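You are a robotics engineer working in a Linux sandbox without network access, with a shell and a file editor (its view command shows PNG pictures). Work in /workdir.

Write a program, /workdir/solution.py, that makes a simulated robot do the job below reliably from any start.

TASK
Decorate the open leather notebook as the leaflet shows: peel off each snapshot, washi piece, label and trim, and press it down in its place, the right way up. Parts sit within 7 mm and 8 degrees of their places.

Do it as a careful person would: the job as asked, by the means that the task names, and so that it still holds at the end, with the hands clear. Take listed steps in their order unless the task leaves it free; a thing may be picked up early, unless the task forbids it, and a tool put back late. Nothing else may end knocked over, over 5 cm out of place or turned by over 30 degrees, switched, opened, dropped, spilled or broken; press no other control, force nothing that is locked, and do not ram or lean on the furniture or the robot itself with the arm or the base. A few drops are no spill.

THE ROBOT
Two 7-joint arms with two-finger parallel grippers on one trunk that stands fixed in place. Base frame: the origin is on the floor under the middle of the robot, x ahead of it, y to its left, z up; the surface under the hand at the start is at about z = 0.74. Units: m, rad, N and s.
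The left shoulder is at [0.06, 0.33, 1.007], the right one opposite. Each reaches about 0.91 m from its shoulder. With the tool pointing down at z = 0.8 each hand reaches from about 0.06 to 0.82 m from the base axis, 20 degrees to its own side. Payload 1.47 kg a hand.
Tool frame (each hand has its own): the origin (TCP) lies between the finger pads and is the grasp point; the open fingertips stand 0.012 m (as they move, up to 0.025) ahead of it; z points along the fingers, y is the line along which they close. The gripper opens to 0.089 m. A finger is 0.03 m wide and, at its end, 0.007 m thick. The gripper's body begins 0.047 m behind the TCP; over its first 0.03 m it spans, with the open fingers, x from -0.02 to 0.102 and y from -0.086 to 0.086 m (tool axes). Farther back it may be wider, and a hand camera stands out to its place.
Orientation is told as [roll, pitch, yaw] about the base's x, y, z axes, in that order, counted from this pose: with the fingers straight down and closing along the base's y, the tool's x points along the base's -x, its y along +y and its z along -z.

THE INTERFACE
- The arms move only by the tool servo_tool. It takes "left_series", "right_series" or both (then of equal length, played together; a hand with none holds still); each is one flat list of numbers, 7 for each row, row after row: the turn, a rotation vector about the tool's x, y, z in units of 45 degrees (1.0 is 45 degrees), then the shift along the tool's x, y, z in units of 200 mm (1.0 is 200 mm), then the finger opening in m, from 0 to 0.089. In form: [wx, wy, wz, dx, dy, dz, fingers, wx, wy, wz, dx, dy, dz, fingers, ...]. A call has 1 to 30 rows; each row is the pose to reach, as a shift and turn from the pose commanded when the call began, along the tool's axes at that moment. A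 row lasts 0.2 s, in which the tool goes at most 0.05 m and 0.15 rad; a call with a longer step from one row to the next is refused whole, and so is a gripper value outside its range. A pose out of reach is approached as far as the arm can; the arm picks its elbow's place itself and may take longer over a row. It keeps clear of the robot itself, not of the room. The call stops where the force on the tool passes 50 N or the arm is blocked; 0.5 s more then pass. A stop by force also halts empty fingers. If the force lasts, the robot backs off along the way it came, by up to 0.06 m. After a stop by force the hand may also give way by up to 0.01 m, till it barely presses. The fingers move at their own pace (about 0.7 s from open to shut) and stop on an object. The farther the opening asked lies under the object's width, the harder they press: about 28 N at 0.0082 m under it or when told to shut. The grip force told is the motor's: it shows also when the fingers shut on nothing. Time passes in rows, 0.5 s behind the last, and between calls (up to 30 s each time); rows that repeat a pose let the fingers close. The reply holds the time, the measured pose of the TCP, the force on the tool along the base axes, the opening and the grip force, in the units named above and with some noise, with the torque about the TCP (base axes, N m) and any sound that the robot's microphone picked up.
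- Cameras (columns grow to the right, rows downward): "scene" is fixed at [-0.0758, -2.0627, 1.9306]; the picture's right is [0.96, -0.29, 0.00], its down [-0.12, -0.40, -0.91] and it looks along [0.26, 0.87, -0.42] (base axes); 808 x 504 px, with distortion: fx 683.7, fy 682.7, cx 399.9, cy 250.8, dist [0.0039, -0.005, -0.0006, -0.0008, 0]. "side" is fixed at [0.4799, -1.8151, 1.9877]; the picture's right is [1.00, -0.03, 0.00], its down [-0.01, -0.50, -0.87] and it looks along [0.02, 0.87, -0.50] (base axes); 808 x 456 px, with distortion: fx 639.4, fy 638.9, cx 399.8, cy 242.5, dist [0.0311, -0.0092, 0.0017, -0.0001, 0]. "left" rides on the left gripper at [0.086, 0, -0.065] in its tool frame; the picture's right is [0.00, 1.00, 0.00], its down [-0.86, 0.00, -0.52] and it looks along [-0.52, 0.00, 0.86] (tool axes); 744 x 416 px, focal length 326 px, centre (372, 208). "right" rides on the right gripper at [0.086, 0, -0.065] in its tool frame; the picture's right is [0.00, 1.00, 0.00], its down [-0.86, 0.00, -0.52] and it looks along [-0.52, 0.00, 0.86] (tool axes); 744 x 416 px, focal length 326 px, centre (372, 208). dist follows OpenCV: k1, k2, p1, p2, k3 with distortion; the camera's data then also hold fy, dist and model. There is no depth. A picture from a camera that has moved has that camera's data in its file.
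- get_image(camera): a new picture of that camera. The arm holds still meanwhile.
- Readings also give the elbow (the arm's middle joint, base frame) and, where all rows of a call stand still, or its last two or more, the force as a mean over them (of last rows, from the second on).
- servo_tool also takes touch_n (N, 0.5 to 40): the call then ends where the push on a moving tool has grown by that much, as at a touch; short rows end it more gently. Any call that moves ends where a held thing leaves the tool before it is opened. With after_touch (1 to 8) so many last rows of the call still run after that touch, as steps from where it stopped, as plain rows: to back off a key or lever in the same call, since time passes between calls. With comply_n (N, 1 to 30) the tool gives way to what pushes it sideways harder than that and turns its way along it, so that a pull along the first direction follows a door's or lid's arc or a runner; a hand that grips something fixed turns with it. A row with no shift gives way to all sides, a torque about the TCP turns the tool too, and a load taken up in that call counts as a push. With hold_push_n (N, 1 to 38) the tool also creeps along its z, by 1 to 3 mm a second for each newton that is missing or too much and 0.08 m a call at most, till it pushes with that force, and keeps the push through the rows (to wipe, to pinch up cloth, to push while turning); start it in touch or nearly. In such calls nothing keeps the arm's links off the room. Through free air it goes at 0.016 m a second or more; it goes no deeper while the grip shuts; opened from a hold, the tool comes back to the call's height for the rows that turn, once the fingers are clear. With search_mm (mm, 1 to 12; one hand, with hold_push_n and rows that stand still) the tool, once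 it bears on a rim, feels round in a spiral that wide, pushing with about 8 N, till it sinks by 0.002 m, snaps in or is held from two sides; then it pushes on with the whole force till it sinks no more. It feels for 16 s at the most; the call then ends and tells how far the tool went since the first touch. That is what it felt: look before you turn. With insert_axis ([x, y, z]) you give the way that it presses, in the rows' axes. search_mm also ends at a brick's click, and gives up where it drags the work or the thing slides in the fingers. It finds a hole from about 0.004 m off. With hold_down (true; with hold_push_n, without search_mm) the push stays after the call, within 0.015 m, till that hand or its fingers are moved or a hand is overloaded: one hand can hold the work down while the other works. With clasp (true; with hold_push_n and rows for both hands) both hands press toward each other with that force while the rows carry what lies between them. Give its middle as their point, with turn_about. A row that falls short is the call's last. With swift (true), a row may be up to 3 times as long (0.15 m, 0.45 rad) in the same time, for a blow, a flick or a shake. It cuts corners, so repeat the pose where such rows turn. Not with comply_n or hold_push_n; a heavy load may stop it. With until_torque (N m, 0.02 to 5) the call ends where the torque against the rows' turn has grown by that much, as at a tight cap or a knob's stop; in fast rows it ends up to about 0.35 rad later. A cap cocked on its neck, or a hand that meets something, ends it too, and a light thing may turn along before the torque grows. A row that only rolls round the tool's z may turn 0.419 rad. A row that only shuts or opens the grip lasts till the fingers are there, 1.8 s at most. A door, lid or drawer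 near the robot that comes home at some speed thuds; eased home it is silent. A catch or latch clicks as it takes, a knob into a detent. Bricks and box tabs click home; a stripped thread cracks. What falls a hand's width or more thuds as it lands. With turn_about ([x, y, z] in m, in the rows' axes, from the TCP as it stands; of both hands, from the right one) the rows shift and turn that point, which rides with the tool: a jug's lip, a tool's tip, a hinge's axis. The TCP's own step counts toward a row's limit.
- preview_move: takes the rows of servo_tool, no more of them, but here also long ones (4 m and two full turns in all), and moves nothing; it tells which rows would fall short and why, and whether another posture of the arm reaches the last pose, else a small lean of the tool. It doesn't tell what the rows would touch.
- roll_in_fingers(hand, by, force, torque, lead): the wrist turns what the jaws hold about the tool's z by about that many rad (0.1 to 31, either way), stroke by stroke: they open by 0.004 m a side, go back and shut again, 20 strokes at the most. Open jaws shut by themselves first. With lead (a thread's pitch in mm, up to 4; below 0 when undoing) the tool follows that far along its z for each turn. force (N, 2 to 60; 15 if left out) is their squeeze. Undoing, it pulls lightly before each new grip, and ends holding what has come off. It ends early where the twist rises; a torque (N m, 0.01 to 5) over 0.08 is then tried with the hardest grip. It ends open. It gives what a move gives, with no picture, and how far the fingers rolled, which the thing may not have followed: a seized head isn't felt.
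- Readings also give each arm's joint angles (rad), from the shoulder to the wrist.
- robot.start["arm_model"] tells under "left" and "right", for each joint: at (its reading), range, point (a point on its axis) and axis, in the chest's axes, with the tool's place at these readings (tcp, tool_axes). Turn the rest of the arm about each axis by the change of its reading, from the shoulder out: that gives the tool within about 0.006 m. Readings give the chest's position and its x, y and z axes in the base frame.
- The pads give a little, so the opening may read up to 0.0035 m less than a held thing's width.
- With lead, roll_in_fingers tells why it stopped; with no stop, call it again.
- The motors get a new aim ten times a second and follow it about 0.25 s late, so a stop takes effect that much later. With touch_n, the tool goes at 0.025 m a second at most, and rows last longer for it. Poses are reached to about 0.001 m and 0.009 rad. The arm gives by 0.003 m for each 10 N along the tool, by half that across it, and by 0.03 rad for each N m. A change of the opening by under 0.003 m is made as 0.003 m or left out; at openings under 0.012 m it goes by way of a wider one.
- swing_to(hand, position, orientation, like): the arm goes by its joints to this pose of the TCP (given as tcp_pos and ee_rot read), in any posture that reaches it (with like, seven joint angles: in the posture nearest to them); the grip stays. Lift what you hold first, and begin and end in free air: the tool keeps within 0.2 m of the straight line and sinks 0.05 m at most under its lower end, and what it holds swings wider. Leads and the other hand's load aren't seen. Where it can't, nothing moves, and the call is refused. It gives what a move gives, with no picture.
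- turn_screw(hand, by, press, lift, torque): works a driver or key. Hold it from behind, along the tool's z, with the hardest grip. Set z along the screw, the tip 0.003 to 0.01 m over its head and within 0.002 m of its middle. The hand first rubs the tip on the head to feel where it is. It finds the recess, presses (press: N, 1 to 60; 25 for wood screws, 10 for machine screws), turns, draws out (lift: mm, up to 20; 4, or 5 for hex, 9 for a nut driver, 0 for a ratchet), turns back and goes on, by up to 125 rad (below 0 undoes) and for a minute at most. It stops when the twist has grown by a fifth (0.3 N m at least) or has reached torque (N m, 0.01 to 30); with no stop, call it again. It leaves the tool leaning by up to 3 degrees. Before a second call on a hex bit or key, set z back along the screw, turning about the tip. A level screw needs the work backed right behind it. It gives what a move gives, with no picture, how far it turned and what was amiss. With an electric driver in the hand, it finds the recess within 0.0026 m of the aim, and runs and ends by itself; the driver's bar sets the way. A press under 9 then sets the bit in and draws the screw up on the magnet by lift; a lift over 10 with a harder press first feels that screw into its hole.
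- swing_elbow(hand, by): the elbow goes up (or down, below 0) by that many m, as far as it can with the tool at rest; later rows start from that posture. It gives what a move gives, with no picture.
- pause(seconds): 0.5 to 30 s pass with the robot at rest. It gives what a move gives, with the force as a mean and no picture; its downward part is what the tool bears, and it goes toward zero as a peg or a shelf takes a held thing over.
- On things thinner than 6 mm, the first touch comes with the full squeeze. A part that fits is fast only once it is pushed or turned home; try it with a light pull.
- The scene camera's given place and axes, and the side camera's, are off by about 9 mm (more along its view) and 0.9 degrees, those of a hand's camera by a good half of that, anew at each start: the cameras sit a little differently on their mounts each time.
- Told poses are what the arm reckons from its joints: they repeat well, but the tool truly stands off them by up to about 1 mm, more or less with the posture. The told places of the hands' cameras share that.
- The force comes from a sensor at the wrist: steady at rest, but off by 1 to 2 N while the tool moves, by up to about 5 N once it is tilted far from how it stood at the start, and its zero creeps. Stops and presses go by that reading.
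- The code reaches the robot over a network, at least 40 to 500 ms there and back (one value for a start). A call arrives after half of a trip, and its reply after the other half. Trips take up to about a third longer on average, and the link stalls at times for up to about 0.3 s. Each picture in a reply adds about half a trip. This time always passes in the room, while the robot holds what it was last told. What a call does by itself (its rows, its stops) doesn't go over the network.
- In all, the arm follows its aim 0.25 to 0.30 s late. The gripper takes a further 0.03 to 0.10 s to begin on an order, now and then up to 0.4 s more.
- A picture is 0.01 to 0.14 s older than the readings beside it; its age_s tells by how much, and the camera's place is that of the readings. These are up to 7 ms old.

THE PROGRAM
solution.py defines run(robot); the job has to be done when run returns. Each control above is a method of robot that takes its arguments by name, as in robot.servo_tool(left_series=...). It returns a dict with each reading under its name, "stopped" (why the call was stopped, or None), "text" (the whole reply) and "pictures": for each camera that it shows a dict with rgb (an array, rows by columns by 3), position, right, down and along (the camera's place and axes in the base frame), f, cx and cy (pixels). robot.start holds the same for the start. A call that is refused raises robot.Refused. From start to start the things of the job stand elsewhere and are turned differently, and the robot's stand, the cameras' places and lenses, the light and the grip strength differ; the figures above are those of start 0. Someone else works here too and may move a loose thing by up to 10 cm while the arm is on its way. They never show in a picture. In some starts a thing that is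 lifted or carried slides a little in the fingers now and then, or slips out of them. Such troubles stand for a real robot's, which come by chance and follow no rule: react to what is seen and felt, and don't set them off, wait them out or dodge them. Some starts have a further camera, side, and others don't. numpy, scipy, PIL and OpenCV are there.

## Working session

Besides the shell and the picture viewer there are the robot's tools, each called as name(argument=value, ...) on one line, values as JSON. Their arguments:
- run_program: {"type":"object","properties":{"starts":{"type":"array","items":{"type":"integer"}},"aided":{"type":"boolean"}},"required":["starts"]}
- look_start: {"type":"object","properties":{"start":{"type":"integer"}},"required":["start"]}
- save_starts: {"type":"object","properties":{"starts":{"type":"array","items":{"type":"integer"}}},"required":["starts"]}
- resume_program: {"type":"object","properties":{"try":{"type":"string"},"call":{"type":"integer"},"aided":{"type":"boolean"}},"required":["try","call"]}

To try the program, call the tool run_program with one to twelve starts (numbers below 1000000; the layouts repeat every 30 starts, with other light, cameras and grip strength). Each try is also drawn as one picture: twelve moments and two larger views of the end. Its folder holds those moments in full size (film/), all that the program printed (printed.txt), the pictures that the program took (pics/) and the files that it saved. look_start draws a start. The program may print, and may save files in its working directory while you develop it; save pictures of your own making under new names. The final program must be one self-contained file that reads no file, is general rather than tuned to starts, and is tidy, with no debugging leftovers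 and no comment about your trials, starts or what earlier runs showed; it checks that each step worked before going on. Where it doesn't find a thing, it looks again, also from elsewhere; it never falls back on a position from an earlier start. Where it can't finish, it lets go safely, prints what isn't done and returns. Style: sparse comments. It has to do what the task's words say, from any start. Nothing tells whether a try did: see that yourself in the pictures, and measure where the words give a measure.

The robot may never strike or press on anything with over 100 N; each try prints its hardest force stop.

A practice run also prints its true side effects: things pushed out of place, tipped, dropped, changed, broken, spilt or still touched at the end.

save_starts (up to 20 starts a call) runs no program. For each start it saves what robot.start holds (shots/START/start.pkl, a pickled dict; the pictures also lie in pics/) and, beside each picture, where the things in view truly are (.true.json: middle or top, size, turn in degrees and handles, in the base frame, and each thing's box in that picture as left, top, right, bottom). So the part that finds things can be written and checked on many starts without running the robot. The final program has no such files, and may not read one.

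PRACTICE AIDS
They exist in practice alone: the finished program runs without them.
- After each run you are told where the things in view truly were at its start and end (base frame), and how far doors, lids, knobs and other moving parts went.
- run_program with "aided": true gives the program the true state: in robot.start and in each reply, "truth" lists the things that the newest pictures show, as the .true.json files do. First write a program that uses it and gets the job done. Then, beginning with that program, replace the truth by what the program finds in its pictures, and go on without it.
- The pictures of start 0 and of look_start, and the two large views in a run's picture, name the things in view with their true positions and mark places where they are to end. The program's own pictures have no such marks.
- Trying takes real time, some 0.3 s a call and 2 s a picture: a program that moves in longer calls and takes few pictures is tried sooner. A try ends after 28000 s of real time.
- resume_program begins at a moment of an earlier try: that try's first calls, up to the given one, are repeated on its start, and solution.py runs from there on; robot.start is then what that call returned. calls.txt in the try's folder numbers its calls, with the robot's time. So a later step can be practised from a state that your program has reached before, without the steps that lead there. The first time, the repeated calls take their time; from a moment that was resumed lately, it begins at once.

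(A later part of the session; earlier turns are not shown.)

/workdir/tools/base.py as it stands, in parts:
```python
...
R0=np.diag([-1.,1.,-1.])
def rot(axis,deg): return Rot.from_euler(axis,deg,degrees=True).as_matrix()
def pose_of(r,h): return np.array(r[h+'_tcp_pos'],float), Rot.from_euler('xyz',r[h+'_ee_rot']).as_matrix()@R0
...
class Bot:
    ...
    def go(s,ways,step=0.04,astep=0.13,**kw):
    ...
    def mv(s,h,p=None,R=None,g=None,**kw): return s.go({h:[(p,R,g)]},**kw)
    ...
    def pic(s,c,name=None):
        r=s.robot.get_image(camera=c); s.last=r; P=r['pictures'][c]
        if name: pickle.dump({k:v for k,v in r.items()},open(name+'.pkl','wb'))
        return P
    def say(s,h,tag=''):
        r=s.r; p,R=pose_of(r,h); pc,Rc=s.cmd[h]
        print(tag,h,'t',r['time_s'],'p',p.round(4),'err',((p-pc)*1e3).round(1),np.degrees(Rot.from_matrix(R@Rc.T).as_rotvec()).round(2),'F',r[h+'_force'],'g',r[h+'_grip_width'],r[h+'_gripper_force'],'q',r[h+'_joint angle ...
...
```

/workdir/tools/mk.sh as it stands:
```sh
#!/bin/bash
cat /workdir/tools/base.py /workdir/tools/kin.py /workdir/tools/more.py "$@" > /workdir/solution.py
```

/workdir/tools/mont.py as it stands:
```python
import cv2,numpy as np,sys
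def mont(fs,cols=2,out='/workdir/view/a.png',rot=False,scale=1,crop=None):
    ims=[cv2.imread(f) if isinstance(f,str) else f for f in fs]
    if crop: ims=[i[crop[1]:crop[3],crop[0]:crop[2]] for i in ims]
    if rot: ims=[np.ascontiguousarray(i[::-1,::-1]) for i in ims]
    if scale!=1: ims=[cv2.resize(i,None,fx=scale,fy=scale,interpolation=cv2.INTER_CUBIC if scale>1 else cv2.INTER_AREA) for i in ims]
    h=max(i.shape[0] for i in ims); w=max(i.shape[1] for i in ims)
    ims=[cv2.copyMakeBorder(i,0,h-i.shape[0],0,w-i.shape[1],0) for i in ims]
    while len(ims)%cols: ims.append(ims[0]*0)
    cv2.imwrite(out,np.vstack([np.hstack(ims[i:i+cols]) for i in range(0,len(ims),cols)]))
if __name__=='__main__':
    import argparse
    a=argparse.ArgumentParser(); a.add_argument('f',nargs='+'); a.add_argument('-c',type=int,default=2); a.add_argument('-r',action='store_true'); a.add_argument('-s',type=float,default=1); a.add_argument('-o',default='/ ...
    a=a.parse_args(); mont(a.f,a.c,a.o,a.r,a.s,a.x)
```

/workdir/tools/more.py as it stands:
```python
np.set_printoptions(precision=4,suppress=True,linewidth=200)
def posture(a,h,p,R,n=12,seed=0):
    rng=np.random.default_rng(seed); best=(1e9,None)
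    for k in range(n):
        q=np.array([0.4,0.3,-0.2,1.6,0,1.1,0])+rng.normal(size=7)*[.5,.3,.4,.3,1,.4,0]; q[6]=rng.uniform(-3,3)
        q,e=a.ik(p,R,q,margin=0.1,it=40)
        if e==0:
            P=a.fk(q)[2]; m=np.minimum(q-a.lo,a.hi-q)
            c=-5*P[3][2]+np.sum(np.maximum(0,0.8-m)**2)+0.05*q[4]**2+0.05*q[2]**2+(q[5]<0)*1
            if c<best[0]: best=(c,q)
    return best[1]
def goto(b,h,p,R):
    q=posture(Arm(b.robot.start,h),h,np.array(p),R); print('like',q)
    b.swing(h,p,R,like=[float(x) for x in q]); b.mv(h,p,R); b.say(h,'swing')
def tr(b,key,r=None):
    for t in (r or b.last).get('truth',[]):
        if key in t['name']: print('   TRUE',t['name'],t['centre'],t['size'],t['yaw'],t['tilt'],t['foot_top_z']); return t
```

```bash
cd /workdir; cat $(ls -d runs/* | tail -1)/printed.txt
```

```text
like [ 0.6353  0.436  -0.0246  1.6501  0.0672  1.1278  2.1525]
swing right t 51.7 p [0.5164 0.0048 0.8977] err [ 0.2 -0.2 -0.2] [-0.   -0.13 -0.1 ] F [0.0, 0.0, -0.1] g 0.0 22.8 q [0.632, 0.436, -0.021, 1.651, 0.065, 1.126, 2.155] el [0.199, -0.2298, 1.25] stop None
 right t 53.3 p [0.478  0.0557 0.7831] err [1.8 0.7 1.2] [-0.   -0.02 -0.1 ] F [3.2, 0.2, 0.2] g 0.0 23.0 q [0.721, 0.604, 0.007, 1.74, 0.072, 0.864, 2.251] el [0.2169, -0.1906, 1.218] stop None
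3 [0.4768, 0.056, 0.7781] [3.2, -0.3, 2.4] 57.5 None
pressed [0.4239, 0.056, 0.7763] [-2.7, 0.3, -1.8] [3.2, -0.3, 2.4]
   TRUE small meadow snapshot [0.456, 0.056, 0.762] [0.078, 0.056, 0.0] -90.0 12 [0.753, 0.77]
  pull 0.002 [0.4231, 0.0558, 0.7777] [0.4, 0.0, 0.0]
  pull 0.004 [0.4209, 0.0557, 0.7778] [0.2, 0.2, 0.0]
pulled [0.4209, 0.0557, 0.7778] [0.2, 0.2, 0.0] [0.1, 0.3, 0.0]
   TRUE small meadow snapshot [0.452, 0.056, 0.762] [0.078, 0.056, 0.0] -90.0 16 [0.753, 0.772]
6 [0.4768, 0.055, 0.7778] [2.3, -0.3, 6.4] 66.8 None
pressed [0.4235, 0.0561, 0.7759] [-3.2, 0.3, -2.2] [2.3, -0.3, 6.4]
   TRUE small meadow snapshot [0.455, 0.056, 0.762] [0.078, 0.056, 0.0] -90.0 11 [0.753, 0.77]
  pull 0.002 [0.4229, 0.0551, 0.7775] [0.3, 0.2, 0.0]
  pull 0.004 [0.421, 0.0552, 0.7774] [0.2, 0.3, -0.1]
pulled [0.421, 0.0552, 0.7774] [0.2, 0.3, -0.1] [0.1, 0.3, -0.6]
   TRUE small meadow snapshot [0.453, 0.055, 0.762] [0.078, 0.056, 0.0] -90.0 15 [0.753, 0.772]
10 [0.4765, 0.0549, 0.7775] [2.3, -1.8, 10.6] 75.8 None
pressed [0.4231, 0.0565, 0.7759] [-4.0, -0.1, -3.0] [2.3, -1.8, 10.6]
   TRUE small meadow snapshot [0.455, 0.057, 0.761] [0.078, 0.056, 0.0] -90.0 10 [0.753, 0.77]
  pull 0.002 [0.4228, 0.0563, 0.7779] [-1.6, 0.5, -0.7]
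  pull 0.004 [0.4212, 0.0554, 0.7772] [0.1, 0.2, 0.1]
pulled [0.4212, 0.0554, 0.7772] [0.1, 0.2, 0.1] [0.2, 0.2, -0.3]
   TRUE small meadow snapshot [0.453, 0.055, 0.762] [0.078, 0.056, 0.0] -90.0 14 [0.753, 0.771]
16 [0.4772, 0.0563, 0.7777] [-1.7, -4.8, 17.0] 84.9 None
pressed [0.424, 0.0562, 0.7761] [-2.8, 1.0, -3.1] [-1.7, -4.8, 17.0]
   TRUE small meadow snapshot [0.456, 0.056, 0.762] [0.078, 0.056, 0.0] -90.0 11 [0.753, 0.77]
  pull 0.002 [0.424, 0.0558, 0.7777] [1.0, 0.1, -0.3]
  pull 0.004 [0.4228, 0.0561, 0.7778] [4.0, 0.5, -0.9]
pulled [0.4228, 0.0561, 0.7778] [4.0, 0.5, -0.9] [-1.2, -0.8, 5.1]
   TRUE small meadow snapshot [0.455, 0.056, 0.762] [0.078, 0.056, 0.0] -89.0 14 [0.753, 0.772]
25 [0.4766, 0.0543, 0.7772] [-4.7, -8.0, 24.8] 94.2 None
pressed [0.4234, 0.0552, 0.7776] [-2.4, -0.5, -2.0] [-4.7, -8.0, 24.8]
   TRUE small meadow snapshot [0.455, 0.055, 0.762] [0.078, 0.056, 0.0] -90.0 17 [0.753, 0.772]
  pull 0.002 [0.424, 0.0554, 0.7777] [3.0, -0.1, -0.9]
  pull 0.004 [0.4237, 0.0557, 0.7774] [6.0, -0.5, -1.9]
pulled [0.4237, 0.0557, 0.7774] [6.0, -0.5, -1.9] [-2.4, -2.7, 11.2]
   TRUE small meadow snapshot [0.455, 0.055, 0.762] [0.078, 0.056, 0.0] -89.0 14 [0.753, 0.771]
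```

```bash
cd /workdir; tail -1 runs/012_start8/calls.txt; cat >> tools/more.py <<'E'
def extra(r):
    known=('time_s','left_','right_','chest','left joints','right joints')
    o=[l for l in r['text'].split('\n') if not l.startswith(known)]
    if o: print('   TEXT',o)
def settle(b,h,p,R):
    for k in range(4):
        b.cmd[h]=pose_of(b.r,h); b.mv(h,p,R)
        if np.linalg.norm(pose_of(b.r,h)[0]-p)<0.0012: break
E
cat > exp/e11.py <<'E'
def run(robot):
    b=Bot(robot)
    b.mv('left',b.cmd['left'][0]+[-0.03,0.1,0.15])
    Rr=rot('z',90)@R0
    c=np.array([0.454,0.056,0.778])
    b.mv('right',b.cmd['right'][0]+[0,0,0.1])
    goto(b,'right',c+[0,0,0.1],Rr)
    for F in (0,4,8,14,22):
        if F:
            b.mv('right',c+[0,0,0.003],Rr)
            r=b.go({'right':[(None,None)]*8},hold_push_n=F); print(F,b.r['right_tcp_pos'],b.r['right_force'],b.r['time_s'],b.r['stopped']); extra(r)
            b.mv('right',c+[0,0,0.02],Rr); settle(b,'right',c+[0,0,0.02],Rr)
        b.mv('right',c+[0,0,0.003],Rr)
        r=b.go({'right':[(None,None)]*3},hold_push_n=1.5); print('drag',b.r['right_tcp_pos'],b.r['right_force']); extra(r)
        s=(-1 if F in(0,8,22) else 1)
        r=b.mv('right',b.cmd['right'][0]+[s*0.004,0,0],step=0.001); print('    ',b.r['right_tcp_pos'],b.r['right_force']); extra(r)
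        b.mv('right',b.cmd['right'][0]+[0,0,0.02],Rr); settle(b,'right',c+[0,0,0.02],Rr)
        b.pic('right'); tr(b,'meadow'); tr(b,'notebook')
E
tools/mk.sh exp/e11.py
```

```text
71 80.2 s get_image
```

resume_program(try="012_start8", call=71, aided=true)

```text
start 8: the program ran to its end; ended at 149 s after 52 calls; force stops 0; side effects: none; picture: runs/014_start8/film.png
truly, at the start (base frame, m): small lake snapshot middle [0.548, 0.297, 0.819], turned -90.0 degrees; small meadow snapshot middle [0.536, 0.192, 0.819], turned -90.0 degrees; small sunset snapshot middle [0.536, -0.192, 0.819], turned -90.0 degrees; small snow snapshot middle [0.546, -0.297, 0.819], turned -90.0 degrees; long beige washi piece middle [0.398, 0.215, 0.787], turned 0.0 degrees; long teal washi piece middle [0.398, 0.165, 0.787], turned 0.0 degrees; long red washi piece middle [0.398, -0.165, 0.787], turned 0.0 degrees; long blue washi piece middle [0.398, -0.215, 0.787], turned 0.0 degrees; yellow caption label middle [0.535, 0.382, 0.819], turned 0.0 degrees; pink caption label middle [0.535, -0.382, 0.819], turned 0.0 degrees; stick-on wax seal middle [0.387, 0.29, 0.79], turned -90.0 degrees; stick-on gold star middle [0.388, 0.36, 0.79], turned -90.0 degrees; stick-on purple heart middle [0.387, -0.29, 0.79], turned -90.0 degrees; stick-on mint button middle [0.387, -0.36, 0.79], turned -90.0 degrees; sticker project board middle [0.455, 0.0, 0.779], turned -90.0 degrees; open leather notebook middle [0.49, 0.0, 0.75], turned -90.0 degrees
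truly, at the end (base frame, m): small lake snapshot middle [0.551, 0.297, 0.819], turned -90.0 degrees; small meadow snapshot middle [0.455, 0.057, 0.753], turned -89.0 degrees; small sunset snapshot middle [0.537, -0.192, 0.819], turned -90.0 degrees; small snow snapshot middle [0.547, -0.297, 0.819], turned -90.0 degrees; long beige washi piece middle [0.4, 0.215, 0.787], turned 0.0 degrees; long teal washi piece middle [0.4, 0.165, 0.787], turned 0.0 degrees; long red washi piece middle [0.399, -0.165, 0.787], turned 0.0 degrees; long blue washi piece middle [0.399, -0.215, 0.787], turned 0.0 degrees; yellow caption label middle [0.538, 0.382, 0.819], turned 0.0 degrees; pink caption label middle [0.536, -0.382, 0.819], turned 0.0 degrees; stick-on wax seal middle [0.39, 0.29, 0.79], turned -90.0 degrees; stick-on gold star middle [0.391, 0.36, 0.79], turned -90.0 degrees; stick-on purple heart middle [0.388, -0.29, 0.79], turned -90.0 degrees; stick-on mint button middle [0.388, -0.36, 0.79], turned -90.0 degrees; sticker project board middle [0.457, 0.0, 0.779], turned -90.0 degrees; open leather notebook middle [0.493, 0.001, 0.75], turned -90.0 degrees
.3609 0.     1.8359 0.     0.9447 2.3461]
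swing right t 90.2 p [0.4539 0.0561 0.8778] err [-0.1  0.1 -0.2] [-0.11 -0.17  0.07] F [0.4, 0.0, -0.4] g 0.0 22.2 q [0.794, 0.36, -0.019, 1.838, 0.002, 0.942, 2.346] el [0.168, -0.222, 1.2632] stop None
drag [0.4541, 0.0556, 0.7789] [0.4, -0.1, -0.2]
   TEXT ['head pan, tilt: [-0.099, 0.955]']
     [0.4502, 0.056, 0.7789] [0.1, 0.0, -0.4]
   TEXT ['head pan, tilt: [-0.099, 0.955]']
   TRUE small meadow snapshot [0.454, 0.056, 0.753] [0.078, 0.056, 0.0] -89.0 0 [0.753, 0.754]
   TRUE open leather notebook [0.492, 0.0, 0.75] [0.228, 0.216, 0.006] -90.0 0 [0.747, 0.753]
4 [0.4548, 0.0566, 0.7777] [-1.3, -1.5, 4.4] 100.7 None
   TEXT ['head pan, tilt: [-0.099, 0.955]']
drag [0.4541, 0.0569, 0.7789] [0.1, 0.1, -0.3]
   TEXT ['head pan, tilt: [-0.099, 0.955]']
     [0.458, 0.0564, 0.7793] [0.1, 0.2, -0.1]
   TEXT ['head pan, tilt: [-0.099, 0.955]']
   TRUE small meadow snapshot [0.454, 0.056, 0.753] [0.078, 0.056, 0.0] -89.0 0 [0.753, 0.753]
   TRUE open leather notebook [0.492, 0.0, 0.75] [0.228, 0.216, 0.006] -90.0 0 [0.747, 0.753]
8 [0.454, 0.0553, 0.7775] [-2.5, -2.7, 7.9] 114.5 None
   TEXT ['head pan, tilt: [-0.099, 0.955]']
drag [0.4543, 0.0562, 0.7799] [0.0, 0.2, 0.0]
   TEXT ['head pan, tilt: [-0.099, 0.955]']
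     [0.4497, 0.0563, 0.78] [0.0, 0.3, 0.1]
   TEXT ['head pan, tilt: [-0.099, 0.955]']
   TRUE small meadow snapshot [0.454, 0.056, 0.753] [0.078, 0.056, 0.0] -89.0 0 [0.753, 0.753]
   TRUE open leather notebook [0.492, 0.0, 0.75] [0.228, 0.216, 0.006] -90.0 0 [0.747, 0.753]
14 [0.4544, 0.0569, 0.7775] [-5.4, -4.7, 14.5] 126.7 None
   TEXT ['head pan, tilt: [-0.099, 0.955]']
drag [0.4535, 0.0555, 0.7782] [0.2, -0.2, -0.2]
   TEXT ['head pan, tilt: [-0.099, 0.955]']
     [0.4578, 0.0559, 0.7782] [0.0, -0.1, 0.2]
   TEXT ['head pan, tilt: [-0.099, 0.955]']
   TRUE small meadow snapshot [0.455, 0.057, 0.753] [0.078, 0.056, 0.0] -89.0 0 [0.753, 0.753]
   TRUE open leather notebook [0.492, 0.0, 0.75] [0.228, 0.216, 0.006] -90.0 0 [0.747, 0.753]
22 [0.4547, 0.0569, 0.7775] [-6.8, -7.8, 22.4] 140.1 None
   TEXT ['head pan, tilt: [-0.099, 0.955]']
drag [0.4531, 0.056, 0.7796] [0.1, -0.2, 0.2]
   TEXT ['head pan, tilt: [-0.099, 0.955]']
     [0.4499, 0.0565, 0.7797] [0.1, 0.0, 0.2]
   TEXT ['head pan, tilt: [-0.099, 0.955]']
   TRUE small meadow snapshot [0.455, 0.057, 0.753] [0.078, 0.056, 0.0] -89.0 0 [0.753, 0.753]
   TRUE open leather notebook [0.493, 0.001, 0.75] [0.228, 0.216, 0.006] -90.0 0 [0.747, 0.753]
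```

```bash
cd /workdir; sed -i "s/known=('time_s'/known=('head pan','time_s'/" tools/more.py; grep -n swing runs/014_start8/calls.txt; cat > exp/e11.py <<'E'
def run(robot):
    b=Bot(robot)
    Rr=rot('z',90)@R0
    c=np.array([0.454,0.056,0.778])
    for F in (0,3,8,14):
        if F:
            b.go({'right':[(c+[0,0,0.003],Rr)]})
            r=b.go({'right':[(c-[0,0,F*0.0003],Rr)]*5},step=0.002); print(F,b.r['right_tcp_pos'],b.r['right_force'],b.r['time_s'],b.r['stopped']); extra(r)
        b.mv('right',c+[0,0,0.003],Rr)
        for k in range(12):
            b.go({'right':[(c+[0,0,0.0005-0.0003*k],Rr)]*2})
            if b.r['right_force'][2]>0.5: break
        print('drag',k,b.r['right_tcp_pos'],b.r['right_force'])
        s=(-1 if F in(0,8,22) else 1)
        for k in range(2):
            r=b.mv('right',b.cmd['right'][0]+[s*0.002,0,0],step=0.001); print('    ',b.r['right_tcp_pos'],b.r['right_force']); extra(r)
        b.mv('right',c+[0,0,0.02],Rr)
        b.pic('right'); tr(b,'meadow'); tr(b,'notebook')
E
tools/mk.sh exp/e11.py
```

```text
1:1 3.2 s swing_to
3:3 9.8 s swing_to
45:45 53.4 s swing_to
74:74 89.2 s swing_to
```

resume_program(try="014_start8", call=75, aided=true)

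```text
start 8: the program ran to its end; ended at 151 s after 50 calls; force stops 0; side effects: none; picture: runs/015_start8/film.png
truly, at the start (base frame, m): small lake snapshot middle [0.548, 0.297, 0.819], turned -90.0 degrees; small meadow snapshot middle [0.536, 0.192, 0.819], turned -90.0 degrees; small sunset snapshot middle [0.536, -0.192, 0.819], turned -90.0 degrees; small snow snapshot middle [0.546, -0.297, 0.819], turned -90.0 degrees; long beige washi piece middle [0.398, 0.215, 0.787], turned 0.0 degrees; long teal washi piece middle [0.398, 0.165, 0.787], turned 0.0 degrees; long red washi piece middle [0.398, -0.165, 0.787], turned 0.0 degrees; long blue washi piece middle [0.398, -0.215, 0.787], turned 0.0 degrees; yellow caption label middle [0.535, 0.382, 0.819], turned 0.0 degrees; pink caption label middle [0.535, -0.382, 0.819], turned 0.0 degrees; stick-on wax seal middle [0.387, 0.29, 0.79], turned -90.0 degrees; stick-on gold star middle [0.388, 0.36, 0.79], turned -90.0 degrees; stick-on purple heart middle [0.387, -0.29, 0.79], turned -90.0 degrees; stick-on mint button middle [0.387, -0.36, 0.79], turned -90.0 degrees; sticker project board middle [0.455, 0.0, 0.779], turned -90.0 degrees; open leather notebook middle [0.49, 0.0, 0.75], turned -90.0 degrees
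truly, at the end (base frame, m): small lake snapshot middle [0.551, 0.297, 0.819], turned -90.0 degrees; small meadow snapshot middle [0.454, 0.056, 0.753], turned -89.0 degrees; small sunset snapshot middle [0.537, -0.192, 0.819], turned -90.0 degrees; small snow snapshot middle [0.547, -0.297, 0.819], turned -90.0 degrees; long beige washi piece middle [0.4, 0.215, 0.787], turned 0.0 degrees; long teal washi piece middle [0.4, 0.165, 0.787], turned 0.0 degrees; long red washi piece middle [0.399, -0.165, 0.787], turned 0.0 degrees; long blue washi piece middle [0.399, -0.215, 0.787], turned 0.0 degrees; yellow caption label middle [0.538, 0.382, 0.819], turned 0.0 degrees; pink caption label middle [0.535, -0.382, 0.819], turned 0.0 degrees; stick-on wax seal middle [0.39, 0.29, 0.79], turned -90.0 degrees; stick-on gold star middle [0.391, 0.36, 0.79], turned -90.0 degrees; stick-on purple heart middle [0.388, -0.29, 0.79], turned -90.0 degrees; stick-on mint button middle [0.388, -0.36, 0.79], turned -90.0 degrees; sticker project board middle [0.457, 0.0, 0.779], turned -90.0 degrees; open leather notebook middle [0.492, 0.0, 0.75], turned -90.0 degrees
drag 5 [0.454, 0.0559, 0.7777] [0.0, 0.0, 1.1]
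     [0.4517, 0.0557, 0.7776] [0.2, 0.2, -0.1]
     [0.4501, 0.0559, 0.778] [0.2, 0.3, -0.1]
   TRUE small meadow snapshot [0.454, 0.056, 0.753] [0.078, 0.056, 0.0] -89.0 0 [0.753, 0.753]
   TRUE open leather notebook [0.492, 0.0, 0.75] [0.228, 0.216, 0.006] -90.0 0 [0.747, 0.753]
3 [0.4538, 0.056, 0.7776] [0.1, 0.4, 0.1] 106.2 None
drag 5 [0.4541, 0.0563, 0.7777] [0.0, 0.0, 1.4]
     [0.456, 0.0559, 0.7778] [0.2, 0.2, 0.0]
     [0.4584, 0.0558, 0.7779] [0.5, 0.3, 0.1]
   TRUE small meadow snapshot [0.454, 0.056, 0.753] [0.078, 0.056, 0.0] -89.0 0 [0.753, 0.753]
   TRUE open leather notebook [0.492, 0.0, 0.75] [0.228, 0.216, 0.006] -90.0 0 [0.747, 0.753]
8 [0.4544, 0.056, 0.7777] [-0.8, -1.0, 3.5] 122.0 None
drag 5 [0.4543, 0.0559, 0.7773] [-0.1, -0.1, 1.5]
     [0.4521, 0.0559, 0.7777] [0.3, 0.0, 0.1]
     [0.4501, 0.0561, 0.7778] [0.2, -0.2, 0.1]
   TRUE small meadow snapshot [0.454, 0.056, 0.753] [0.078, 0.056, 0.0] -89.0 0 [0.753, 0.753]
   TRUE open leather notebook [0.492, 0.0, 0.75] [0.228, 0.216, 0.006] -90.0 0 [0.747, 0.753]
14 [0.454, 0.0562, 0.7775] [-2.1, -1.2, 6.2] 138.2 None
drag 5 [0.4536, 0.0561, 0.7776] [-0.1, 0.1, 1.2]
     [0.4555, 0.0557, 0.7776] [-0.2, -0.1, 0.3]
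     [0.458, 0.0564, 0.7774] [-0.5, 0.1, 1.8]
   TRUE small meadow snapshot [0.454, 0.056, 0.753] [0.078, 0.056, 0.0] -89.0 0 [0.753, 0.753]
   TRUE open leather notebook [0.492, 0.0, 0.75] [0.228, 0.216, 0.006] -90.0 0 [0.747, 0.753]
```

```bash
cd /workdir; cat > exp/e11.py <<'E'
def run(robot):
    b=Bot(robot)
    Rr=rot('z',90)@R0
    c=np.array([0.454,0.056,0.778])
    for F,s in ((1.5,1),(3,-1),(6,1),(12,-1),(3,1)):
        b.mv('right',c+[0,0,0.001],Rr); settle(b,'right',c+[0,0,0.001],Rr)
        p=b.cmd['right'][0]
        r=b.go({'right':[(p,Rr)]*12+[(p+[0,s*0.008,0],Rr)]},step=0.001,hold_push_n=F); print(F,b.r['right_tcp_pos'],b.r['right_force'],b.r['time_s'],b.r['stopped']); extra(r)
        b.mv('right',b.cmd['right'][0]+[0,0,0.025],Rr); settle(b,'right',c+[0,0,0.02],Rr)
        b.pic('right'); tr(b,'meadow'); tr(b,'notebook')
E
tools/mk.sh exp/e11.py
```

```text
(no output)
```

resume_program(try="014_start8", call=75, aided=true)

```text
start 8: the program ran to its end; ended at 138 s after 30 calls; force stops 0; side effects: none; picture: runs/016_start8/film.png
truly, at the start (base frame, m): small lake snapshot middle [0.548, 0.297, 0.819], turned -90.0 degrees; small meadow snapshot middle [0.536, 0.192, 0.819], turned -90.0 degrees; small sunset snapshot middle [0.536, -0.192, 0.819], turned -90.0 degrees; small snow snapshot middle [0.546, -0.297, 0.819], turned -90.0 degrees; long beige washi piece middle [0.398, 0.215, 0.787], turned 0.0 degrees; long teal washi piece middle [0.398, 0.165, 0.787], turned 0.0 degrees; long red washi piece middle [0.398, -0.165, 0.787], turned 0.0 degrees; long blue washi piece middle [0.398, -0.215, 0.787], turned 0.0 degrees; yellow caption label middle [0.535, 0.382, 0.819], turned 0.0 degrees; pink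 caption label middle [0.535, -0.382, 0.819], turned 0.0 degrees; stick-on wax seal middle [0.387, 0.29, 0.79], turned -90.0 degrees; stick-on gold star middle [0.388, 0.36, 0.79], turned -90.0 degrees; stick-on purple heart middle [0.387, -0.29, 0.79], turned -90.0 degrees; stick-on mint button middle [0.387, -0.36, 0.79], turned -90.0 degrees; sticker project board middle [0.455, 0.0, 0.779], turned -90.0 degrees; open leather notebook middle [0.49, 0.0, 0.75], turned -90.0 degrees
truly, at the end (base frame, m): small lake snapshot middle [0.551, 0.297, 0.819], turned -90.0 degrees; small meadow snapshot middle [0.455, 0.057, 0.753], turned -89.0 degrees; small sunset snapshot middle [0.537, -0.192, 0.819], turned -90.0 degrees; small snow snapshot middle [0.547, -0.297, 0.819], turned -90.0 degrees; long beige washi piece middle [0.4, 0.215, 0.787], turned 0.0 degrees; long teal washi piece middle [0.4, 0.165, 0.787], turned 0.0 degrees; long red washi piece middle [0.399, -0.165, 0.787], turned 0.0 degrees; long blue washi piece middle [0.399, -0.215, 0.787], turned 0.0 degrees; yellow caption label middle [0.538, 0.382, 0.819], turned 0.0 degrees; pink caption label middle [0.536, -0.382, 0.819], turned 0.0 degrees; stick-on wax seal middle [0.39, 0.29, 0.79], turned -90.0 degrees; stick-on gold star middle [0.391, 0.36, 0.79], turned -90.0 degrees; stick-on purple heart middle [0.388, -0.29, 0.79], turned -90.0 degrees; stick-on mint button middle [0.388, -0.36, 0.79], turned -90.0 degrees; sticker project board middle [0.457, 0.0, 0.779], turned -90.0 degrees; open leather notebook middle [0.492, 0.001, 0.75], turned -90.0 degrees
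1.5 [0.4542, 0.0637, 0.7774] [0.8, -1.3, 2.0] 97.3 None
   TRUE small meadow snapshot [0.454, 0.056, 0.753] [0.078, 0.056, 0.0] -89.0 0 [0.753, 0.753]
   TRUE open leather notebook [0.492, 0.0, 0.75] [0.228, 0.216, 0.006] -90.0 0 [0.747, 0.753]
3 [0.4543, 0.049, 0.7777] [0.1, 1.9, 2.9] 106.7 None
   TRUE small meadow snapshot [0.454, 0.056, 0.753] [0.078, 0.056, 0.0] -89.0 0 [0.753, 0.753]
   TRUE open leather notebook [0.492, 0.0, 0.75] [0.228, 0.216, 0.006] -90.0 0 [0.747, 0.753]
6 [0.456, 0.0637, 0.7775] [-0.1, -3.1, 5.5] 116.3 None
   TRUE small meadow snapshot [0.454, 0.056, 0.753] [0.078, 0.056, 0.0] -89.0 0 [0.753, 0.753]
   TRUE open leather notebook [0.492, 0.0, 0.75] [0.228, 0.216, 0.006] -90.0 0 [0.747, 0.753]
12 [0.4541, 0.0564, 0.7777] [-2.9, 5.8, 11.2] 125.6 None
   TRUE small meadow snapshot [0.455, 0.056, 0.753] [0.078, 0.056, 0.0] -89.0 0 [0.753, 0.753]
   TRUE open leather notebook [0.492, 0.0, 0.75] [0.228, 0.216, 0.006] -90.0 0 [0.747, 0.753]
3 [0.4543, 0.0634, 0.7775] [0.6, -1.5, 3.2] 135.1 None
   TRUE small meadow snapshot [0.455, 0.057, 0.753] [0.078, 0.056, 0.0] -89.0 0 [0.753, 0.753]
   TRUE open leather notebook [0.492, 0.001, 0.75] [0.228, 0.216, 0.006] -90.0 0 [0.747, 0.753]
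```

```bash
cd /workdir; cat > exp/e12.py <<'E'
def run(robot):
    b=Bot(robot); b.g['left']=0.0; N=np.array([0.492,0,0])
    def snap(tag):
        print(tag,b.r['left_tcp_pos'],b.r['left_force'],b.r['right_force']); b.pic('left'); return tr(b,'meadow')
    p,R=b.cmd['left']; up=np.array([1,0,1])/2**.5
    b.mv('right',b.cmd['right'][0]+[0.03,-0.03,0.12],g=0.0)
    Rr=rot('y',16)@rot('z',90)@R0
    pr=np.array([0.480,0.055,0.755])-0.025*Rr[:,2]
    goto(b,'right',pr+[0.04,-0.05,0.12],Rr)
    p=p+0.004*up
    b.go({'left':[(p,R,0.012),(p,R,0.012)]}); snap('open')
    b.go({'right':[(pr+[0.02,0,0.03],Rr),(pr+[0,0,0.004],Rr)]}); b.say('right'); b.pic('right'); b.pic('left')
    for d in (0.002,0.004,0.007,0.012,0.018):
        b.go({'right':[(pr-[0,0,d],Rr)]*5},step=0.002); print(d,b.r['right_tcp_pos'],b.r['right_force'],b.r['time_s'],b.r['stopped']); extra(b.r); snap('pressed')
        b.mv('right',b.cmd['right'][0]+[0.003,0,0.03],Rr); settle(b,'right',pr+[0.003,0,0.01],Rr)
        b.go({'left':[(p+[-0.005,0,0],R)]*3},step=0.002)
        snap('pulled')
        b.mv('left',p,R,step=0.002); snap('back')
E
tools/mk.sh exp/e12.py
```

```text
(no output)
```

resume_program(try="008_start8", call=43, aided=true)

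```text
start 8: the program ran to its end; ended at 107 s after 48 calls; force stops 0; side effects: spread meadow is still touched; picture: runs/017_start8/film.png
truly, at the start (base frame, m): small lake snapshot middle [0.548, 0.297, 0.819], turned -90.0 degrees; small meadow snapshot middle [0.536, 0.192, 0.819], turned -90.0 degrees; small sunset snapshot middle [0.536, -0.192, 0.819], turned -90.0 degrees; small snow snapshot middle [0.546, -0.297, 0.819], turned -90.0 degrees; long beige washi piece middle [0.398, 0.215, 0.787], turned 0.0 degrees; long teal washi piece middle [0.398, 0.165, 0.787], turned 0.0 degrees; long red washi piece middle [0.398, -0.165, 0.787], turned 0.0 degrees; long blue washi piece middle [0.398, -0.215, 0.787], turned 0.0 degrees; yellow caption label middle [0.535, 0.382, 0.819], turned 0.0 degrees; pink caption label middle [0.535, -0.382, 0.819], turned 0.0 degrees; stick-on wax seal middle [0.387, 0.29, 0.79], turned -90.0 degrees; stick-on gold star middle [0.388, 0.36, 0.79], turned -90.0 degrees; stick-on purple heart middle [0.387, -0.29, 0.79], turned -90.0 degrees; stick-on mint button middle [0.387, -0.36, 0.79], turned -90.0 degrees; sticker project board middle [0.455, 0.0, 0.779], turned -90.0 degrees; open leather notebook middle [0.49, 0.0, 0.75], turned -90.0 degrees
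truly, at the end (base frame, m): small lake snapshot middle [0.551, 0.297, 0.819], turned -90.0 degrees; small meadow snapshot middle [0.458, 0.055, 0.761], turned -90.0 degrees; small sunset snapshot middle [0.537, -0.192, 0.819], turned -90.0 degrees; small snow snapshot middle [0.547, -0.297, 0.819], turned -90.0 degrees; long beige washi piece middle [0.4, 0.215, 0.787], turned 0.0 degrees; long teal washi piece middle [0.4, 0.165, 0.787], turned 0.0 degrees; long red washi piece middle [0.399, -0.165, 0.787], turned 0.0 degrees; long blue washi piece middle [0.399, -0.215, 0.787], turned 0.0 degrees; yellow caption label middle [0.538, 0.382, 0.819], turned 0.0 degrees; pink caption label middle [0.536, -0.382, 0.819], turned 0.0 degrees; stick-on wax seal middle [0.39, 0.29, 0.79], turned -90.0 degrees; stick-on gold star middle [0.391, 0.36, 0.79], turned -90.0 degrees; stick-on purple heart middle [0.388, -0.29, 0.79], turned -90.0 degrees; stick-on mint button middle [0.388, -0.36, 0.79], turned -90.0 degrees; open leather notebook middle [0.492, 0.0, 0.75], turned -90.0 degrees; sticker project board middle [0.457, 0.0, 0.779], turned -90.0 degrees
, 0.769]
pulled [0.4233, 0.0558, 0.7801] [0.4, 0.0, -0.3] [0.2, 0.2, -0.1]
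   TRUE small meadow snapshot [0.453, 0.055, 0.761] [0.078, 0.056, 0.0] -90.0 17 [0.753, 0.77]
back [0.4276, 0.0552, 0.7799] [0.1, 0.1, -0.1] [0.2, -0.1, -0.2]
   TRUE small meadow snapshot [0.457, 0.055, 0.761] [0.078, 0.056, 0.0] -90.0 17 [0.753, 0.769]
0.004 [0.4877, 0.0549, 0.7774] [0.7, -0.8, 4.3] 68.1 None
pressed [0.4274, 0.0551, 0.78] [0.3, 0.0, 0.0] [0.7, -0.8, 4.3]
   TRUE small meadow snapshot [0.457, 0.055, 0.761] [0.078, 0.056, 0.0] -90.0 17 [0.753, 0.77]
pulled [0.4229, 0.0555, 0.7802] [0.2, 0.1, -0.2] [-0.1, 0.1, -0.2]
   TRUE small meadow snapshot [0.453, 0.055, 0.761] [0.078, 0.056, 0.0] -90.0 17 [0.753, 0.77]
back [0.4276, 0.0551, 0.7802] [0.2, 0.1, -0.2] [0.0, -0.3, -0.3]
   TRUE small meadow snapshot [0.457, 0.055, 0.761] [0.078, 0.056, 0.0] -90.0 17 [0.753, 0.77]
0.007 [0.488, 0.0546, 0.7773] [-2.7, -3.9, 10.7] 78.0 None
pressed [0.4273, 0.0549, 0.7804] [0.3, 0.1, -0.2] [-2.7, -3.9, 10.7]
   TRUE small meadow snapshot [0.457, 0.055, 0.761] [0.078, 0.056, 0.0] -90.0 17 [0.753, 0.77]
pulled [0.4233, 0.0558, 0.7805] [0.3, 0.2, -0.2] [0.5, 0.0, -0.4]
   TRUE small meadow snapshot [0.453, 0.055, 0.761] [0.078, 0.056, 0.0] -90.0 17 [0.753, 0.77]
back [0.428, 0.0559, 0.7803] [0.2, 0.2, -0.1] [0.4, 0.2, -0.2]
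   TRUE small meadow snapshot [0.458, 0.056, 0.761] [0.078, 0.056, 0.0] -90.0 17 [0.753, 0.77]
0.012 [0.4882, 0.0548, 0.777] [-4.4, -5.2, 18.8] 88.9 None
pressed [0.4277, 0.0557, 0.7806] [0.2, 0.1, -0.1] [-4.4, -5.2, 18.8]
   TRUE small meadow snapshot [0.457, 0.055, 0.761] [0.078, 0.056, 0.0] -90.0 17 [0.753, 0.77]
pulled [0.4227, 0.0556, 0.7805] [0.3, 0.2, -0.1] [0.1, 0.2, -0.5]
   TRUE small meadow snapshot [0.452, 0.055, 0.761] [0.078, 0.056, 0.0] -91.0 17 [0.753, 0.77]
back [0.4278, 0.0558, 0.7805] [0.1, 0.2, 0.0] [-0.1, 0.1, -0.5]
   TRUE small meadow snapshot [0.458, 0.055, 0.761] [0.078, 0.056, 0.0] -90.0 17 [0.753, 0.77]
0.018 [0.489, 0.0556, 0.7771] [-9.1, -10.4, 28.9] 100.3 None
pressed [0.4273, 0.0555, 0.7809] [0.0, 0.2, -0.2] [-9.1, -10.4, 28.9]
   TRUE small meadow snapshot [0.457, 0.055, 0.762] [0.078, 0.056, 0.0] -90.0 18 [0.753, 0.77]
pulled [0.4234, 0.0558, 0.7808] [0.1, 0.1, 0.0] [0.4, 0.1, -0.5]
   TRUE small meadow snapshot [0.453, 0.056, 0.762] [0.078, 0.056, 0.0] -90.0 17 [0.753, 0.77]
back [0.4279, 0.0556, 0.7801] [0.0, 0.2, 0.0] [0.4, -0.1, -0.2]
   TRUE small meadow snapshot [0.458, 0.055, 0.761] [0.078, 0.056, 0.0] -90.0 17 [0.753, 0.77]
```

```bash
cd /workdir; python3 tools/mont.py -r -s 2 -x 250 130 550 330 $(ls runs/017_start8/pics/*right.png | head -1) $(ls runs/017_start8/pics/*left.png | sed -n '10p'); cat runs/017_start8/calls.txt | sed -n '44,52p'
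```

```text
44 48.8 s servo_tool
45 50.7 s swing_to
46 52.0 s servo_tool
47 53.1 s servo_tool
48 53.4 s get_image
49 55.2 s servo_tool
50 55.4 s get_image
51 55.8 s get_image
52 58.3 s servo_tool
```

View /workdir/view/a.png

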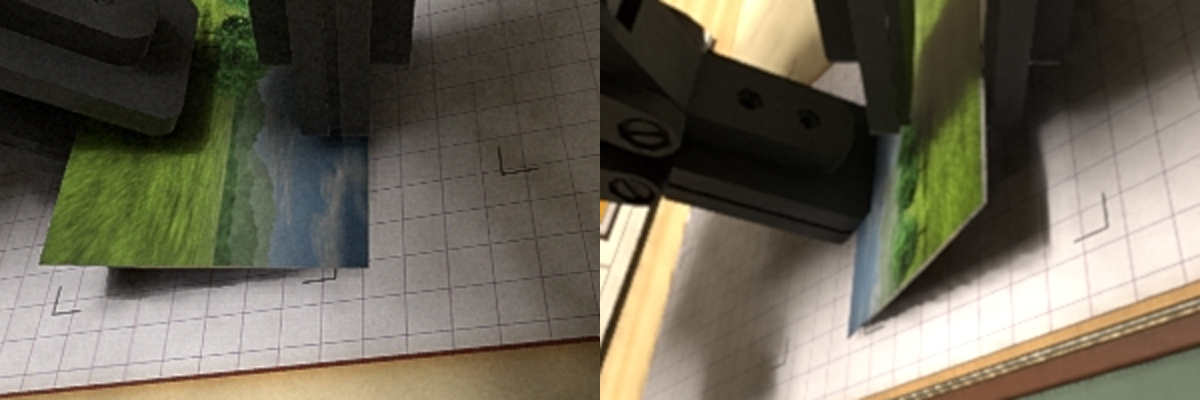

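```bash
cd /workdir; sed -i "s/rot('y',16)/rot('y',20)/; s/\[0.480,0.055,0.755\]/[0.471,0.055,0.755]/; s/(0.002,0.004,0.007,0.012,0.018)/(0.002,0.004,0.008,0.016)/" exp/e12.py; sed -i "s/if key in t\['name'\]: print('   TRUE',t\['name'\],t\['centre'\],t\['size'\]/if key in t['name']: print('   TRUE',key,t['centre']/" tools/more.py; tools/mk.sh exp/e12.py
```

```text
(no output)
```

resume_program(try="008_start8", call=43, aided=true)

```text
start 8: the program ran to its end; ended at 97 s after 41 calls; force stops 0; side effects: none; picture: runs/018_start8/film.png
truly, at the start (base frame, m): small lake snapshot middle [0.548, 0.297, 0.819], turned -90.0 degrees; small meadow snapshot middle [0.536, 0.192, 0.819], turned -90.0 degrees; small sunset snapshot middle [0.536, -0.192, 0.819], turned -90.0 degrees; small snow snapshot middle [0.546, -0.297, 0.819], turned -90.0 degrees; long beige washi piece middle [0.398, 0.215, 0.787], turned 0.0 degrees; long teal washi piece middle [0.398, 0.165, 0.787], turned 0.0 degrees; long red washi piece middle [0.398, -0.165, 0.787], turned 0.0 degrees; long blue washi piece middle [0.398, -0.215, 0.787], turned 0.0 degrees; yellow caption label middle [0.535, 0.382, 0.819], turned 0.0 degrees; pink caption label middle [0.535, -0.382, 0.819], turned 0.0 degrees; stick-on wax seal middle [0.387, 0.29, 0.79], turned -90.0 degrees; stick-on gold star middle [0.388, 0.36, 0.79], turned -90.0 degrees; stick-on purple heart middle [0.387, -0.29, 0.79], turned -90.0 degrees; stick-on mint button middle [0.387, -0.36, 0.79], turned -90.0 degrees; sticker project board middle [0.455, 0.0, 0.779], turned -90.0 degrees; open leather notebook middle [0.49, 0.0, 0.75], turned -90.0 degrees
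truly, at the end (base frame, m): small lake snapshot middle [0.551, 0.297, 0.819], turned -90.0 degrees; small meadow snapshot middle [0.464, 0.055, 0.753], turned -90.0 degrees; small sunset snapshot middle [0.537, -0.192, 0.819], turned -90.0 degrees; small snow snapshot middle [0.547, -0.297, 0.819], turned -90.0 degrees; long beige washi piece middle [0.4, 0.215, 0.787], turned 0.0 degrees; long teal washi piece middle [0.4, 0.165, 0.787], turned 0.0 degrees; long red washi piece middle [0.399, -0.165, 0.787], turned 0.0 degrees; long blue washi piece middle [0.399, -0.215, 0.787], turned 0.0 degrees; yellow caption label middle [0.538, 0.382, 0.819], turned 0.0 degrees; pink caption label middle [0.535, -0.382, 0.819], turned 0.0 degrees; stick-on wax seal middle [0.39, 0.29, 0.79], turned -90.0 degrees; stick-on gold star middle [0.391, 0.36, 0.79], turned -90.0 degrees; stick-on purple heart middle [0.388, -0.29, 0.79], turned -90.0 degrees; stick-on mint button middle [0.388, -0.36, 0.79], turned -90.0 degrees; sticker project board middle [0.457, 0.0, 0.779], turned -90.0 degrees; open leather notebook middle [0.492, 0.0, 0.75], turned -90.0 degrees
like [0.5051 0.6523 0.0713 1.3008 0.1424 1.4872 2.1059]
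swing right t 51.9 p [0.5195 0.0051 0.8993] err [-0.1  0.1  0.8] [ 0.11 -0.    0.01] F [-0.1, 0.0, -0.4] g 0.0 22.6 q [0.529, 0.651, 0.035, 1.299, 0.164, 1.491, 2.094] el [0.248, -0.2179, 1.208] stop None
open [0.4282, 0.0553, 0.7803] [0.3, 0.2, -0.1] [0.2, 0.5, -0.3]
   TRUE meadow [0.458, 0.055, 0.761] -90.0 17 [0.753, 0.77]
 right t 55.1 p [0.4798 0.0562 0.7843] err [0.2 1.2 1.8] [ 0.11 -0.    0.01] F [0.3, 0.3, -0.3] g 0.0 22.9 q [0.599, 0.77, 0.087, 1.447, 0.166, 1.206, 2.159] el [0.2569, -0.1899, 1.1811] stop None
0.002 [0.4793, 0.0554, 0.7777] [0.2, 0.5, 0.9] 58.3 None
pressed [0.428, 0.0552, 0.7804] [0.0, 0.1, -0.2] [0.2, 0.5, 0.9]
   TRUE meadow [0.458, 0.055, 0.761] -91.0 19 [0.753, 0.769]
pulled [0.423, 0.0559, 0.7803] [0.4, 0.0, -0.2] [0.2, -0.1, -0.2]
   TRUE meadow [0.459, 0.055, 0.759] -90.0 11 [0.753, 0.764]
back [0.4275, 0.0554, 0.7803] [0.3, 0.2, -0.1] [0.2, 0.3, -0.2]
   TRUE meadow [0.464, 0.055, 0.758] -90.0 10 [0.753, 0.764]
0.004 [0.4803, 0.0545, 0.7773] [-0.7, -2.4, 6.6] 69.0 None
pressed [0.4273, 0.0553, 0.7805] [0.2, 0.1, -0.1] [-0.7, -2.4, 6.6]
   TRUE meadow [0.464, 0.055, 0.758] -90.0 12 [0.753, 0.763]
pulled [0.4231, 0.0555, 0.7807] [0.2, 0.2, -0.1] [0.1, 0.1, -0.4]
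   TRUE meadow [0.464, 0.055, 0.753] -90.0 0 [0.753, 0.754]
back [0.4276, 0.0552, 0.7803] [0.2, 0.1, 0.1] [0.3, -0.1, -0.2]
   TRUE meadow [0.464, 0.055, 0.753] -90.0 0 [0.753, 0.754]
0.008 [0.4811, 0.0546, 0.7772] [-3.2, -4.3, 12.6] 79.1 None
pressed [0.4274, 0.0552, 0.7804] [0.2, 0.2, 0.1] [-3.2, -4.3, 12.6]
   TRUE meadow [0.464, 0.055, 0.753] -90.0 0 [0.753, 0.753]
pulled [0.4228, 0.0551, 0.7804] [0.2, 0.2, -0.2] [0.1, 0.2, -0.5]
   TRUE meadow [0.464, 0.055, 0.753] -90.0 0 [0.753, 0.753]
back [0.4279, 0.0555, 0.7802] [0.0, 0.2, -0.2] [0.1, -0.1, -0.4]
   TRUE meadow [0.464, 0.055, 0.753] -90.0 0 [0.753, 0.753]
0.016 [0.4811, 0.0555, 0.7771] [-6.1, -7.2, 25.1] 90.3 None
pressed [0.4274, 0.0553, 0.7806] [0.0, 0.3, -0.1] [-6.1, -7.2, 25.1]
   TRUE meadow [0.464, 0.055, 0.753] -90.0 0 [0.753, 0.753]
pulled [0.4233, 0.0552, 0.7805] [0.2, 0.2, -0.1] [-0.1, -0.1, -0.2]
   TRUE meadow [0.464, 0.055, 0.753] -90.0 0 [0.753, 0.753]
back [0.4278, 0.0554, 0.7803] [0.0, 0.2, -0.1] [0.0, -0.1, 0.0]
   TRUE meadow [0.464, 0.055, 0.753] -90.0 0 [0.753, 0.753]
```

```bash
cd /workdir; cat > exp/e13.py <<'E'
def run(robot):
    b=Bot(robot)
    b.mv('left',b.cmd['left'][0]+[-0.03,0.1,0.15])
    p0,Rr=b.cmd['right']
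    pr=np.array([0.4765,0.0553,0.7819])
    def probe(dx,ds):
        q=pr+[dx,0,0]
        b.mv('right',q+[0,0,0.004],Rr)
        for d in ds:
            b.go({'right':[(q-[0,0,d],Rr)]*3},step=0.002); b.pic('right'); print(dx,d,b.r['right_tcp_pos'],b.r['right_force'],end=''); tr(b,'meadow')
        b.mv('right',q+[0,0,0.01],Rr); b.pic('right'); print('off',end=''); tr(b,'meadow')
    probe(0.003,(0.0,0.001,0.002,0.003,0.005,0.008))
    probe(-0.047,(0.0,0.001,0.002,0.003,0.005,0.008))
    probe(0.003,(0.003,))
    probe(-0.022,(0.003,))
    probe(0.003,(0.003,))
    probe(-0.047,(0.003,))
E
tools/mk.sh exp/e13.py
```

```text
(no output)
```

resume_program(try="012_start8", call=71, aided=true)

```text
start 8: the program ran to its end; ended at 131 s after 51 calls; force stops 0; side effects: none; picture: runs/019_start8/film.png
truly, at the start (base frame, m): small lake snapshot middle [0.548, 0.297, 0.819], turned -90.0 degrees; small meadow snapshot middle [0.536, 0.192, 0.819], turned -90.0 degrees; small sunset snapshot middle [0.536, -0.192, 0.819], turned -90.0 degrees; small snow snapshot middle [0.546, -0.297, 0.819], turned -90.0 degrees; long beige washi piece middle [0.398, 0.215, 0.787], turned 0.0 degrees; long teal washi piece middle [0.398, 0.165, 0.787], turned 0.0 degrees; long red washi piece middle [0.398, -0.165, 0.787], turned 0.0 degrees; long blue washi piece middle [0.398, -0.215, 0.787], turned 0.0 degrees; yellow caption label middle [0.535, 0.382, 0.819], turned 0.0 degrees; pink caption label middle [0.535, -0.382, 0.819], turned 0.0 degrees; stick-on wax seal middle [0.387, 0.29, 0.79], turned -90.0 degrees; stick-on gold star middle [0.388, 0.36, 0.79], turned -90.0 degrees; stick-on purple heart middle [0.387, -0.29, 0.79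], turned -90.0 degrees; stick-on mint button middle [0.387, -0.36, 0.79], turned -90.0 degrees; sticker project board middle [0.455, 0.0, 0.779], turned -90.0 degrees; open leather notebook middle [0.49, 0.0, 0.75], turned -90.0 degrees
truly, at the end (base frame, m): small lake snapshot middle [0.551, 0.297, 0.819], turned -90.0 degrees; small meadow snapshot middle [0.455, 0.057, 0.753], turned -90.0 degrees; small sunset snapshot middle [0.537, -0.192, 0.819], turned -90.0 degrees; small snow snapshot middle [0.547, -0.297, 0.819], turned -90.0 degrees; long beige washi piece middle [0.401, 0.215, 0.787], turned 0.0 degrees; long teal washi piece middle [0.4, 0.165, 0.787], turned 0.0 degrees; long red washi piece middle [0.399, -0.165, 0.787], turned 0.0 degrees; long blue washi piece middle [0.399, -0.215, 0.787], turned 0.0 degrees; yellow caption label middle [0.538, 0.382, 0.819], turned 0.0 degrees; pink caption label middle [0.536, -0.382, 0.819], turned 0.0 degrees; stick-on wax seal middle [0.39, 0.29, 0.79], turned -90.0 degrees; stick-on gold star middle [0.391, 0.36, 0.79], turned -90.0 degrees; stick-on purple heart middle [0.388, -0.29, 0.79], turned -90.0 degrees; stick-on mint button middle [0.388, -0.36, 0.79], turned -90.0 degrees; sticker project board middle [0.457, 0.0, 0.779], turned -90.0 degrees; open leather notebook middle [0.493, 0.001, 0.75], turned -90.0 degrees
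0.003 0.0 [0.4789, 0.0553, 0.7827] [0.2, 0.0, -0.5]   TRUE meadow [0.454, 0.056, 0.753] -89.0 0 [0.753, 0.754]
0.003 0.001 [0.4788, 0.0553, 0.7818] [-0.4, -0.1, 1.0]   TRUE meadow [0.454, 0.056, 0.753] -89.0 0 [0.753, 0.753]
0.003 0.002 [0.4788, 0.0553, 0.7818] [-1.3, -0.5, 3.9]   TRUE meadow [0.454, 0.056, 0.753] -89.0 0 [0.753, 0.753]
0.003 0.003 [0.4788, 0.0553, 0.7817] [-2.0, -1.3, 6.0]   TRUE meadow [0.454, 0.056, 0.753] -89.0 0 [0.753, 0.753]
0.003 0.005 [0.479, 0.0554, 0.7817] [-3.3, -2.4, 9.6]   TRUE meadow [0.454, 0.056, 0.753] -89.0 0 [0.753, 0.753]
0.003 0.008 [0.4791, 0.0555, 0.7816] [-5.6, -4.3, 15.2]   TRUE meadow [0.455, 0.056, 0.753] -89.0 0 [0.753, 0.753]
off   TRUE meadow [0.455, 0.056, 0.753] -89.0 0 [0.753, 0.753]
-0.047 0.0 [0.43, 0.0549, 0.7829] [0.1, 0.1, -0.3]   TRUE meadow [0.455, 0.056, 0.753] -89.0 0 [0.753, 0.753]
-0.047 0.001 [0.43, 0.0549, 0.7819] [-0.2, -0.3, 0.1]   TRUE meadow [0.455, 0.056, 0.753] -89.0 0 [0.753, 0.753]
-0.047 0.002 [0.43, 0.0549, 0.7818] [-0.3, -0.7, 2.4]   TRUE meadow [0.455, 0.056, 0.753] -89.0 0 [0.753, 0.753]
-0.047 0.003 [0.43, 0.0549, 0.7818] [-1.1, -1.1, 4.5]   TRUE meadow [0.455, 0.057, 0.753] -89.0 0 [0.753, 0.753]
-0.047 0.005 [0.4301, 0.055, 0.7817] [-2.5, -2.2, 8.5]   TRUE meadow [0.455, 0.057, 0.753] -89.0 0 [0.753, 0.753]
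-0.047 0.008 [0.4303, 0.0551, 0.7816] [-4.5, -4.0, 14.5]   TRUE meadow [0.455, 0.057, 0.753] -89.0 0 [0.753, 0.753]
off   TRUE meadow [0.455, 0.057, 0.753] -89.0 0 [0.753, 0.753]
0.003 0.003 [0.4796, 0.0554, 0.7817] [-1.9, -1.6, 5.7]   TRUE meadow [0.455, 0.057, 0.753] -89.0 0 [0.753, 0.753]
off   TRUE meadow [0.455, 0.057, 0.753] -89.0 0 [0.753, 0.753]
-0.022 0.003 [0.4542, 0.0562, 0.7818] [-2.3, -1.3, 5.8]   TRUE meadow [0.455, 0.057, 0.753] -89.0 0 [0.753, 0.753]
off   TRUE meadow [0.455, 0.057, 0.753] -89.0 0 [0.753, 0.753]
0.003 0.003 [0.4795, 0.056, 0.7817] [-2.4, -1.9, 5.8]   TRUE meadow [0.455, 0.057, 0.753] -89.0 0 [0.753, 0.753]
off   TRUE meadow [0.455, 0.057, 0.753] -90.0 0 [0.753, 0.753]
-0.047 0.003 [0.4291, 0.0559, 0.7817] [-2.1, -1.5, 6.2]   TRUE meadow [0.455, 0.057, 0.753] -90.0 0 [0.753, 0.753]
off   TRUE meadow [0.455, 0.057, 0.753] -90.0 0 [0.753, 0.753]
```

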